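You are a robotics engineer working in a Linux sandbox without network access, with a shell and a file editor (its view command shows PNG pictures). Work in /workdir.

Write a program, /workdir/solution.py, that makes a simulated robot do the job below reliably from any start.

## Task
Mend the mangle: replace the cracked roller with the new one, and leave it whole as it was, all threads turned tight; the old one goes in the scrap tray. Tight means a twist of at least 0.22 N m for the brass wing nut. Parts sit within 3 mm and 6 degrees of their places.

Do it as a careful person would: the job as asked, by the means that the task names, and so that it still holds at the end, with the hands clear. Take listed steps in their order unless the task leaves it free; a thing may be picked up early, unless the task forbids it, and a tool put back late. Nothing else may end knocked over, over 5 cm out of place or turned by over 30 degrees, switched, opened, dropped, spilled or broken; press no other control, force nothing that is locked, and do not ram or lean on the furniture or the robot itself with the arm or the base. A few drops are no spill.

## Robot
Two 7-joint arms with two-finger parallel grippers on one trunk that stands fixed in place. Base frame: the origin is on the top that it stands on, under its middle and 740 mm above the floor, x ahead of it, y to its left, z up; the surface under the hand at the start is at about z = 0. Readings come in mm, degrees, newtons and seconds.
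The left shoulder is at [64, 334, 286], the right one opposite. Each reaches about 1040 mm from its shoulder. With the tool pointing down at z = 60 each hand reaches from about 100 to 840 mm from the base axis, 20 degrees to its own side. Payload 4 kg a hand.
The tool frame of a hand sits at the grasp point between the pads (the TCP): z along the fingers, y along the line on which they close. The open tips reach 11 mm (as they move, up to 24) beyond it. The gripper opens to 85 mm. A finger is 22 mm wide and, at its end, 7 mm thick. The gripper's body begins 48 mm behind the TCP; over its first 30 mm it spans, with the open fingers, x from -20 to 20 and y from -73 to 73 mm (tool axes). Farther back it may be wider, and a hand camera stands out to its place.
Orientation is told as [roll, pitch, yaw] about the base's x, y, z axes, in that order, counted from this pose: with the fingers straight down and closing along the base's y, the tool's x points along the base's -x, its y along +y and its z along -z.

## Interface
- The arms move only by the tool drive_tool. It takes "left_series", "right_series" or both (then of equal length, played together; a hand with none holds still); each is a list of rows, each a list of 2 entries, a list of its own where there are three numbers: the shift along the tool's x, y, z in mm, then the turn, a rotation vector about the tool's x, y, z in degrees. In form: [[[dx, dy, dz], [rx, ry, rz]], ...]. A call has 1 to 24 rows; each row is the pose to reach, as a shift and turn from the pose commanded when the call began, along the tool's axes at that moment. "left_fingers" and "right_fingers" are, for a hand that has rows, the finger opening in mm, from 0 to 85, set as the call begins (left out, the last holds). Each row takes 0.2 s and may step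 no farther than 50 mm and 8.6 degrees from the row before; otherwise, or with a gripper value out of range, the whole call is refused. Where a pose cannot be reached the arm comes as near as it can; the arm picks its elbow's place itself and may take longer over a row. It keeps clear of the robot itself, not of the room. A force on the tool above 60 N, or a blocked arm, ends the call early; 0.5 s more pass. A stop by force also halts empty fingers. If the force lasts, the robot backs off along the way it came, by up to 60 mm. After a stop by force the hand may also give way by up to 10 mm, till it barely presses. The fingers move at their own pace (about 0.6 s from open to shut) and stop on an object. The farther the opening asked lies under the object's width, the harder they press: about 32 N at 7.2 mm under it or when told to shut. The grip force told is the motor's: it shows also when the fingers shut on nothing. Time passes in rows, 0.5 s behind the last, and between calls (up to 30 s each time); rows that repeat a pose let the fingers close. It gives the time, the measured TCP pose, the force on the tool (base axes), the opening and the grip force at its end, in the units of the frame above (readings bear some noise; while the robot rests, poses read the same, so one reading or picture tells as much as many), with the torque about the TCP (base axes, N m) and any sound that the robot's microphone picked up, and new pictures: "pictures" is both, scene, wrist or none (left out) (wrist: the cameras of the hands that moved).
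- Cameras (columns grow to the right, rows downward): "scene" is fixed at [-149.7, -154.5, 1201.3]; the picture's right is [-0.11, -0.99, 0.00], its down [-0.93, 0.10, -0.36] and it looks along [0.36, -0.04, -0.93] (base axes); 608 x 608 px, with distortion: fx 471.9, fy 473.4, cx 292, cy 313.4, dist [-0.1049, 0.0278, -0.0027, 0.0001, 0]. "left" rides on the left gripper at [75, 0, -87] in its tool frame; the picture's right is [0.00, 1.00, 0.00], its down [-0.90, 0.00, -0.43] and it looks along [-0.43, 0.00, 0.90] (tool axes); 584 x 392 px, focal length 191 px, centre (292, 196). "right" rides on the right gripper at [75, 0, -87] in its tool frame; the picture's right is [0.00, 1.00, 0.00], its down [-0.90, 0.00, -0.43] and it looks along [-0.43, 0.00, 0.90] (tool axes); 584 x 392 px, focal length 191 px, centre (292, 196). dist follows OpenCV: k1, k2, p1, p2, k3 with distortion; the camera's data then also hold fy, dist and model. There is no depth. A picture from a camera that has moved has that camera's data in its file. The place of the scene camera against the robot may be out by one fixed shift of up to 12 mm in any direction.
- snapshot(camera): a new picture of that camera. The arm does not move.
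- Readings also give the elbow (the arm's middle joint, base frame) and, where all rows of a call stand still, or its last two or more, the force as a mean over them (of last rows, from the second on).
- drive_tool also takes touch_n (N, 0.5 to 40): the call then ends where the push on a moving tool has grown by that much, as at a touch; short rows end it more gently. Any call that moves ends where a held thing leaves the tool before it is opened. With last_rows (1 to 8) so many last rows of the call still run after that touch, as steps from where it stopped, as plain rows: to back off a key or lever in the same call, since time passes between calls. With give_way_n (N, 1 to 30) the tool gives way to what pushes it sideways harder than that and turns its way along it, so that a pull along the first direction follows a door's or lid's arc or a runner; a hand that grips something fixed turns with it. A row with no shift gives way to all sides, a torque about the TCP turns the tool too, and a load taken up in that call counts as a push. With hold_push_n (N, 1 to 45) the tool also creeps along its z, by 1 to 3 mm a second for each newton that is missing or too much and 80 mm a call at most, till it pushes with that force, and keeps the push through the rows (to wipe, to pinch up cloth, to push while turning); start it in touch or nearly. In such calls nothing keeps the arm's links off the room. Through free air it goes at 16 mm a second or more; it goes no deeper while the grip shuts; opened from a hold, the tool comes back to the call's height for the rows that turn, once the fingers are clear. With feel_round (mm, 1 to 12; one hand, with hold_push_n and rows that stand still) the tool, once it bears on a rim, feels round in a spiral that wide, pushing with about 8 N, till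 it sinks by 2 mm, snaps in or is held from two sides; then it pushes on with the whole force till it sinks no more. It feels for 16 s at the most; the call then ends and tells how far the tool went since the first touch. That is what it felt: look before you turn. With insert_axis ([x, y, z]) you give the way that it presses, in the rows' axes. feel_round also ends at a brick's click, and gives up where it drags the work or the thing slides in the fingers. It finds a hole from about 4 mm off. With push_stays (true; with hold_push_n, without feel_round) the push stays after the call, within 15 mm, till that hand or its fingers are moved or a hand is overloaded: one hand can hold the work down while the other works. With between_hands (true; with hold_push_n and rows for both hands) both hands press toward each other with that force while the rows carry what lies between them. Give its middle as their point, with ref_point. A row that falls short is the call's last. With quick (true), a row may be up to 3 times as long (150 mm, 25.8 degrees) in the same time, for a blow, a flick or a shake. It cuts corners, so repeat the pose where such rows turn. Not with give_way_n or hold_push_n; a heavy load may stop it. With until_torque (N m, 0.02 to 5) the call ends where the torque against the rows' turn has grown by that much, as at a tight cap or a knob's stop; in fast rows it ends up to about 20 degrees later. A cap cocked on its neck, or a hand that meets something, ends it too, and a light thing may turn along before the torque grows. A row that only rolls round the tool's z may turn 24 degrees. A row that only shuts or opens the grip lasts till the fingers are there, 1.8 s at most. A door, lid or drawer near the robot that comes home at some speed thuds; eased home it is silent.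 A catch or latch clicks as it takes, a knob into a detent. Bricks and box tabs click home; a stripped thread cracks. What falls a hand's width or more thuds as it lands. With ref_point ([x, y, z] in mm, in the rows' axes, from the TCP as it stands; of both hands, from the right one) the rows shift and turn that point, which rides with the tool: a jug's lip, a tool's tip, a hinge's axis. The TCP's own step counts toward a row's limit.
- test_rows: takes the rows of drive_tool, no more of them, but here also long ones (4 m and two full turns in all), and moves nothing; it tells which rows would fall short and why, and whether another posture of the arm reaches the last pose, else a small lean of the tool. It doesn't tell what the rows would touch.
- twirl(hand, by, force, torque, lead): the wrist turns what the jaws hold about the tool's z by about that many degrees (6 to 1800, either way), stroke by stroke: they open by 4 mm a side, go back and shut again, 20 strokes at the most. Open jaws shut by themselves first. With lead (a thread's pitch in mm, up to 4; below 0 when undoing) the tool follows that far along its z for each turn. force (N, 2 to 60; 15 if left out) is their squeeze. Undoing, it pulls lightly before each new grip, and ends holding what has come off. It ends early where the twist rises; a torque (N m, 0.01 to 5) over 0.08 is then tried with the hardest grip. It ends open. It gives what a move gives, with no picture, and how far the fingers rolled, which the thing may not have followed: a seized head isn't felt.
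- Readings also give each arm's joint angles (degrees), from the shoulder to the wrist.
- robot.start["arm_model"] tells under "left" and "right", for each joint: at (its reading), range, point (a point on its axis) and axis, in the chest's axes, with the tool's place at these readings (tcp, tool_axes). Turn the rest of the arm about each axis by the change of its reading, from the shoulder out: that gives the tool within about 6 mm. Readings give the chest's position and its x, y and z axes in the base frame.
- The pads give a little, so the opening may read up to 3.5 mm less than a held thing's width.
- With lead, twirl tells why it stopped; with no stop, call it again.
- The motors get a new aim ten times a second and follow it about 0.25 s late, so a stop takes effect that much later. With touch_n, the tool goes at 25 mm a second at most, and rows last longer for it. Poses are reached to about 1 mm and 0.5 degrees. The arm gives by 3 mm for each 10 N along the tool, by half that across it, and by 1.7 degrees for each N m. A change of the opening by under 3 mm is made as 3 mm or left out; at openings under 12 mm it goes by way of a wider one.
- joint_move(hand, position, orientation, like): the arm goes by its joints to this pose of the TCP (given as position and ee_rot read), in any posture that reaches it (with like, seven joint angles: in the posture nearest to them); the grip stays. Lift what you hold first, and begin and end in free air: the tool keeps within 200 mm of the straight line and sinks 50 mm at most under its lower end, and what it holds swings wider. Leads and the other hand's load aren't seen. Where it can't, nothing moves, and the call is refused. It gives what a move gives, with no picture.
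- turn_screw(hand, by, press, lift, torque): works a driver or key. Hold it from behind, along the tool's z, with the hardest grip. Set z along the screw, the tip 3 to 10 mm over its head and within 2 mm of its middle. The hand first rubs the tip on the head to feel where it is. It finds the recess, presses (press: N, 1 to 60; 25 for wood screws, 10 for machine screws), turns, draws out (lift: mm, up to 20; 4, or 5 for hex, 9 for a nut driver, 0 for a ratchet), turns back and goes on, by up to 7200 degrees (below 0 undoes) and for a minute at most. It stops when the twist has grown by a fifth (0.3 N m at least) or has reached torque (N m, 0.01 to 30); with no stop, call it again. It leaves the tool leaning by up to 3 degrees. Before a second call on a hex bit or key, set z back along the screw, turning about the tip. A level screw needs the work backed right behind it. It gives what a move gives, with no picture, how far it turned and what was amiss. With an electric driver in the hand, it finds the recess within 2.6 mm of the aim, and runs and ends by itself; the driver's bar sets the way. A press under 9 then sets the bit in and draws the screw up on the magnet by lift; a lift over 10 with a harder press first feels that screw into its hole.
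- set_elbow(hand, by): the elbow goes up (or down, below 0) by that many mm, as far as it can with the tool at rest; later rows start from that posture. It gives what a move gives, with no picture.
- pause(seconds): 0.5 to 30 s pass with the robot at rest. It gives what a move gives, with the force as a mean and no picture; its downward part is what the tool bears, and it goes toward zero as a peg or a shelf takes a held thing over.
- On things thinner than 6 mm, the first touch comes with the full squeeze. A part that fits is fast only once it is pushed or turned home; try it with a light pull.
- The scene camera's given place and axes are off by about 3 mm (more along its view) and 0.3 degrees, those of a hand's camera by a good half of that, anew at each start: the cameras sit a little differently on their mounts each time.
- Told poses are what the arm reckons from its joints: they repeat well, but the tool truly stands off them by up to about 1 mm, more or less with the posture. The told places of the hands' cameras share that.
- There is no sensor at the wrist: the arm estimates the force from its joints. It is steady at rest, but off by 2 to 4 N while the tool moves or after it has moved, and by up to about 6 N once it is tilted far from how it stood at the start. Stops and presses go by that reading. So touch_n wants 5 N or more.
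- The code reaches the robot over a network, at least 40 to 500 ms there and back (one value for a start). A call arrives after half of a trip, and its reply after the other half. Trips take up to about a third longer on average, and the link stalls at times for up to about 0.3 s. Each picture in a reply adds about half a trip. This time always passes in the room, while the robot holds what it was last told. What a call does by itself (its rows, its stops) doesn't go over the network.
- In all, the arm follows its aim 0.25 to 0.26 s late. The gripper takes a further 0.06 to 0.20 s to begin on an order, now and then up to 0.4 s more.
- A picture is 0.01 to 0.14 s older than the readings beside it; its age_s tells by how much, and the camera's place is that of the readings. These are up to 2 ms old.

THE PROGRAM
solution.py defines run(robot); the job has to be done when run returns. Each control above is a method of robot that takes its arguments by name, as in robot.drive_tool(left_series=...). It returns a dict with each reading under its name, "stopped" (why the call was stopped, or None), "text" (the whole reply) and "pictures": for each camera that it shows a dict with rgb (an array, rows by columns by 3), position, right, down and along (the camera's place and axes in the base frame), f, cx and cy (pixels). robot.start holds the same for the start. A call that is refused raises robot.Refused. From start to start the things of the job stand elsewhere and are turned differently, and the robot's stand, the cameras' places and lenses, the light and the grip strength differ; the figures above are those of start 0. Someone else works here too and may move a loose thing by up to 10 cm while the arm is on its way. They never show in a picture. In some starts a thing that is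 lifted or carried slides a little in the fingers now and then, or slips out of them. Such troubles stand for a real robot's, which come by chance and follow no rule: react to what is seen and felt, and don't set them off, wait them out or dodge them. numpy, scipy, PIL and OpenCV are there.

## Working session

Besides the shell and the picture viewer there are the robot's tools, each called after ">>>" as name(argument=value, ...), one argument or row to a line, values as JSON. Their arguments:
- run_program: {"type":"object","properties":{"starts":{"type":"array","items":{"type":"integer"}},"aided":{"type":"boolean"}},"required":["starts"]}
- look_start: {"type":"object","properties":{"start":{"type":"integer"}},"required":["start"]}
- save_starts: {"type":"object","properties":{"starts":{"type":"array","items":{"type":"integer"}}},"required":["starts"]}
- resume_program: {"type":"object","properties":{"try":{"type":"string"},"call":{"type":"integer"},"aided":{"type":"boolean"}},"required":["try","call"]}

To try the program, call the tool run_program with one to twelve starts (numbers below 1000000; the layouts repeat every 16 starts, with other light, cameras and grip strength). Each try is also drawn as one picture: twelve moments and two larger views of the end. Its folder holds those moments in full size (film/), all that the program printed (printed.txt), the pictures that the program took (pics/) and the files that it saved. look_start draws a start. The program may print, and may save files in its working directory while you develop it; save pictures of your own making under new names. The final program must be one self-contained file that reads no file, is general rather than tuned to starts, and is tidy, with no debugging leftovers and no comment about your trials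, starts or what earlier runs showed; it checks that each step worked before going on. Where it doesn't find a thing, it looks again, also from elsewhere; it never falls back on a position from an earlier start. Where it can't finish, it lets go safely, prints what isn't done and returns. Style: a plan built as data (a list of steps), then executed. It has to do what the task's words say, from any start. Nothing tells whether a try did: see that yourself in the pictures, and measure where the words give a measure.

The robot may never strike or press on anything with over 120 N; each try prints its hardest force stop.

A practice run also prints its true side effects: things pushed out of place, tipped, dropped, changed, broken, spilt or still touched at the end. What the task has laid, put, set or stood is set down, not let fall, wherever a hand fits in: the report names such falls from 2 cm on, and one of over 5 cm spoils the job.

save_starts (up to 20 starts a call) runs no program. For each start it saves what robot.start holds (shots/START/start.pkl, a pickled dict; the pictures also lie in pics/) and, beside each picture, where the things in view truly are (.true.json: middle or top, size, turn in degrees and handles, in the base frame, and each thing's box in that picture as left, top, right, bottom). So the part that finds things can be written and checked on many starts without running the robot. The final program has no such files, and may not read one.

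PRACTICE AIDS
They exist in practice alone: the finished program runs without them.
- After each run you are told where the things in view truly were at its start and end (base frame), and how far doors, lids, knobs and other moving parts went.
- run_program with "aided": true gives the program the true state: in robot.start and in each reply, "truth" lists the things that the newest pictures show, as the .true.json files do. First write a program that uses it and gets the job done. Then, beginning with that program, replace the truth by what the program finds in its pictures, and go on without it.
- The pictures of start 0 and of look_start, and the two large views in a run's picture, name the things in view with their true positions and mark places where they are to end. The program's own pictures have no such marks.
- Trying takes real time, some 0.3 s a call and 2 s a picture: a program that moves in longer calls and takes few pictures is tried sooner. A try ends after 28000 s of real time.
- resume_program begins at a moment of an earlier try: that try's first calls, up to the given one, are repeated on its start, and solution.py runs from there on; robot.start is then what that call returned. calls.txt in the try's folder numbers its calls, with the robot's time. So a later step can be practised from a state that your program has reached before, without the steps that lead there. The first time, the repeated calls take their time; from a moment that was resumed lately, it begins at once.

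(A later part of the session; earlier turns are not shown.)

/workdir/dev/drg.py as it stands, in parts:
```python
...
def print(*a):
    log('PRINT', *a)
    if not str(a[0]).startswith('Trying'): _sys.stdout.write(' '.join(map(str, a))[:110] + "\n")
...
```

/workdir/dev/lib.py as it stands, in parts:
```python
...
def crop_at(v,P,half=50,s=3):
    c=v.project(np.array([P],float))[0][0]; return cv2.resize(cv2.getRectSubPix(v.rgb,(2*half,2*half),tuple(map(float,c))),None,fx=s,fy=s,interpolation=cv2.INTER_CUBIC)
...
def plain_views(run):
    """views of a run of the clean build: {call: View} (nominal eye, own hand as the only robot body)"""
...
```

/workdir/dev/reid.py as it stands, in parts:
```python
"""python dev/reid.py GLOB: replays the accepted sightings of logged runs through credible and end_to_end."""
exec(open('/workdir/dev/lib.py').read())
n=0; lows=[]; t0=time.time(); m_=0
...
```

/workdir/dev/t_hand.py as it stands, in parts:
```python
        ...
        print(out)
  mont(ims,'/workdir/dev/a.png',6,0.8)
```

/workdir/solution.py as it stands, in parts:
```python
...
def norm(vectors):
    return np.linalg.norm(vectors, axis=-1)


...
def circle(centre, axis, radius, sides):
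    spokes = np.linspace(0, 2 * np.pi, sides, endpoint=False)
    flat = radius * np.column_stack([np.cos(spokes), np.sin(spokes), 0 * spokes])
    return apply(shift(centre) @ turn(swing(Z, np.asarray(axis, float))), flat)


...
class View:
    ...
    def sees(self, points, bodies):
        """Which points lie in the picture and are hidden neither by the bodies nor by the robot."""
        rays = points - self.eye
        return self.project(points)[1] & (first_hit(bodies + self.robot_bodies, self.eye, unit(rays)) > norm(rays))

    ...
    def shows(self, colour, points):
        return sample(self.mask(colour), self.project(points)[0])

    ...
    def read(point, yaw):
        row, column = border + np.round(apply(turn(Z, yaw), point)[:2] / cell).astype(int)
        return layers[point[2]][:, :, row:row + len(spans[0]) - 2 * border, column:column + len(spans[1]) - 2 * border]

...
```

```bash
cd /workdir; cp solution.py /tmp/sol_final_040.py; rm -rf /tmp/src_v10; cp -r src /tmp/src_v10; ls runs/040_start77/film; cat > /tmp/v40.py <<'E'
exec(open('/workdir/dev/lib.py').read())
M={76:(245,-300),77:(245,-250),78:(245,-250),79:(245,-200),80:(245,-250),81:(195,-200),82:(245,150),83:(245,-300),84:(245,-250),85:(195,-300),86:(245,-250),87:(195,-200)}
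ims=[]
for s,(x,y) in M.items():
    V=plain_views(f'040_start{s}')
    ns=list(V)
    # pictures from the bar's refit on
    for dy in (141,-141):
        P=np.array([x,y+dy,163.])
        best=None
        for n in ns[-19:]:
            v=V[n]; d=P-v.eye
            if not v.sees(P[None],[])[0]: continue
            side=abs(d[0])/max(abs(d[2]),1)+0.5*max(-d[1]*np.sign(dy),0)/max(abs(d[2]),1)
            sc=min(side,1.5)/norm(d)
            if best is None or sc>best[0]: best=(sc,n,v)
        im=crop_at(best[2],P,50,2); im=(255*(im/255.)**0.7).astype(np.uint8); cv2.putText(im,f'{s} {best[1]}',(3,15),0,0.5,(255,0,0),1); ims.append(im)
cv2.imwrite('/workdir/dev/a.png',np.vstack([np.hstack(ims[i:i+8]) for i in range(0,len(ims),8)])[...,::-1])
E
python /tmp/v40.py
```

```text
00_0s.png
01_53s.png
02_105s.png
03_153s.png
04_238s.png
05_383s.png
06_602s.png
07_803s.png
08_995s.png
09_1166s.png
10_1436s.png
11_1690s.png
```

View /workdir/dev/a.png

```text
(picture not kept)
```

View /workdir/runs/040_start87/film.png

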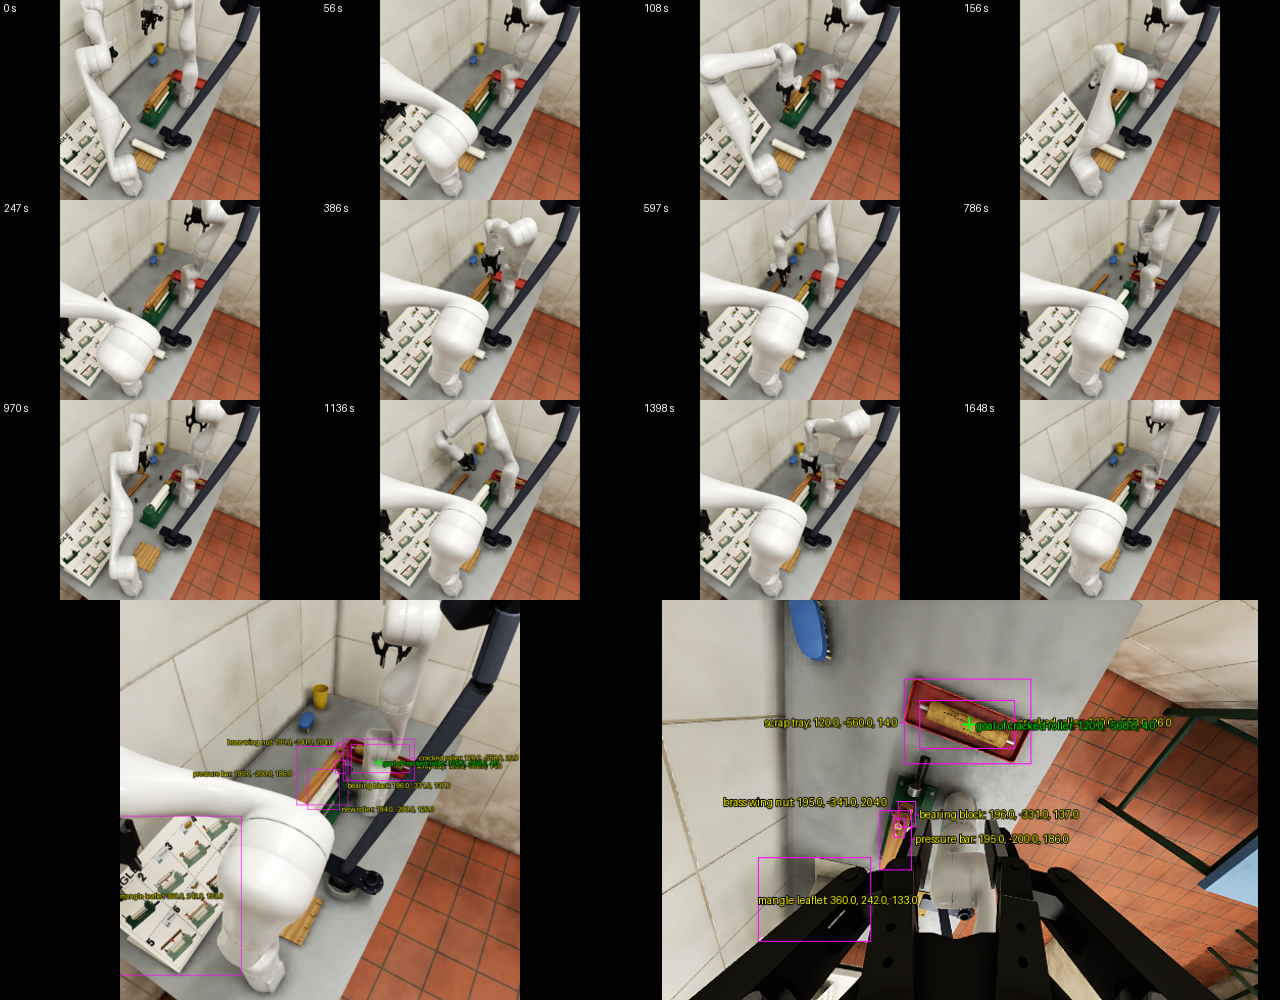

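```bash
cd /workdir; cmp solution.py /tmp/sol_final_040.py && cmp solution.py runs/040_start87/solution.py && echo same; cat > /tmp/v40.py <<'E'
exec(open('/workdir/dev/lib.py').read())
M={76:(245,-300),77:(245,-250),78:(245,-250),79:(245,-200),80:(245,-250),81:(195,-200),82:(245,150),83:(245,-300),84:(245,-250),85:(195,-300),86:(245,-250),87:(195,-200)}
ims=[]
for s,(x,y) in M.items():
    V=plain_views(f'040_start{s}')
    ns=list(V)
    for dy in (141,-141):
        P=np.array([x,y+dy,163.])
        best=None
        for n in ns[-40:]:
            v=V[n]; d=P-v.eye
            if not v.sees(P[None],[])[0] or norm(d)>200: continue
            ring=circle(P+[0,0,15],Z,8,12)
            if v.shows('black',ring).mean()>0.5: best=(n,v)
        if best is None: print(s,dy,'none'); ims.append(np.zeros((200,200,3),np.uint8)); continue
        im=crop_at(best[1],P,50,2); im=(255*(im/255.)**0.7).astype(np.uint8); cv2.putText(im,f'{s} {best[0]}/{ns[-1]}',(3,15),0,0.5,(255,0,0),1); ims.append(im)
cv2.imwrite('/workdir/dev/a.png',np.vstack([np.hstack(ims[i:i+8]) for i in range(0,len(ims),8)])[...,::-1])
E
python /tmp/v40.py; grep -nE "open\(|pickle|truth|import |#" solution.py; awk 'length>120' solution.py | wc -l
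```

```text
same
80 141 none
84 -141 none
7:import contextlib
8:import functools
9:import itertools
10:from collections import namedtuple
11:from dataclasses import dataclass, field, replace
13:import cv2
14:import numpy as np
15:from scipy import ndimage
16:from scipy.spatial import ConvexHull
17:from scipy.spatial.transform import Rotation
21:# ---------------------------------------------------------------- poses
102:# ---------------------------------------------------------------- solid models
216:# ---------------------------------------------------------------- the robot's body
256:# ---------------------------------------------------------------- the mangle
294:# ---------------------------------------------------------------- pictures
386:# ---------------------------------------------------------------- fitting a model to pictures
476:# ---------------------------------------------------------------- searching pictures
523:# ---------------------------------------------------------------- the kinds of things
623:# ---------------------------------------------------------------- recognising things
689:# ---------------------------------------------------------------- the arms
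692:TRAVEL_PACE, GENTLE_PACE, NEAR_PACE, TOUCH_PACE = 40.0, 20.0, 5.0, 1.2  # mm for each row
938:# ---------------------------------------------------------------- what is known of the bench
1142:# ---------------------------------------------------------------- choosing grips and ways
1171:LEEWAY = 4.0  # allowed once a part is in the hand, as it never sits there quite as planned
1406:# ---------------------------------------------------------------- places for a part
1486:# ---------------------------------------------------------------- turning a wing nut
1488:TIGHT_TORQUE = 0.5  # N m; the reading is rough, so this is well above the 0.22 asked for
1573:# ---------------------------------------------------------------- the skills
1576:LITTLE_SWAY, MUCH_SWAY = 100.0, 240.0  # how far an elbow may drift from standing upright
1590:    # -- moving about
1650:    # -- looking
1733:    # -- taking and setting down
1867:# ---------------------------------------------------------------- the plan
0
```

View /workdir/dev/a.png

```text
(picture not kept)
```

```bash
cd /workdir; cat > /tmp/v80.py <<'E'
exec(open('/workdir/dev/lib.py').read())
V=plain_views('040_start80'); P=np.array([245,-109,163.]); ims=[]
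for n,v in V.items():
    if n>690 and v.sees(P[None],[])[0] and norm(P-v.eye)<220:
        im=crop_at(v,P,50,2); im=(255*(im/255.)**0.7).astype(np.uint8); cv2.putText(im,f'{n}',(3,15),0,0.5,(255,0,0),1); ims.append(im)
cv2.imwrite('/workdir/dev/a.png',np.hstack(ims)[...,::-1])
E
python /tmp/v80.py; cmp solution.py runs/040_start87/solution.py && echo "final file is the one tried"; grep -c "left the tool" runs/040_*/printed.txt; grep -c "shut to" runs/040_*/printed.txt
```

```text
final file is the one tried
runs/040_start76/printed.txt:0
runs/040_start77/printed.txt:0
runs/040_start78/printed.txt:0
runs/040_start79/printed.txt:0
runs/040_start80/printed.txt:0
runs/040_start81/printed.txt:0
runs/040_start82/printed.txt:0
runs/040_start83/printed.txt:0
runs/040_start84/printed.txt:0
runs/040_start85/printed.txt:1
runs/040_start86/printed.txt:3
runs/040_start87/printed.txt:1
runs/040_start76/printed.txt:0
runs/040_start77/printed.txt:0
runs/040_start78/printed.txt:1
runs/040_start79/printed.txt:0
runs/040_start80/printed.txt:0
runs/040_start81/printed.txt:0
runs/040_start82/printed.txt:0
runs/040_start83/printed.txt:1
runs/040_start84/printed.txt:1
runs/040_start85/printed.txt:1
runs/040_start86/printed.txt:0
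runs/040_start87/printed.txt:0
```

View /workdir/dev/a.png

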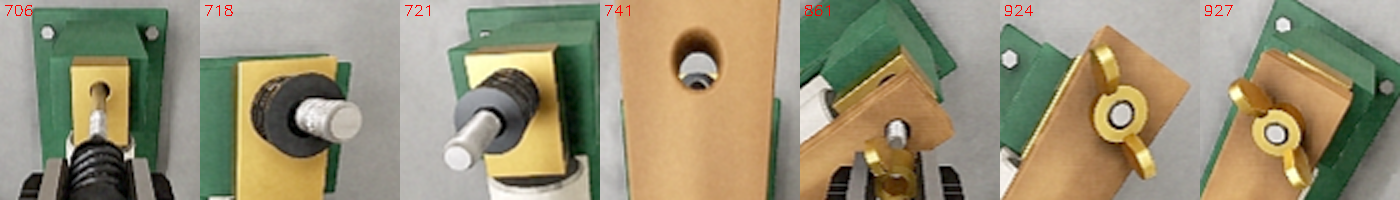

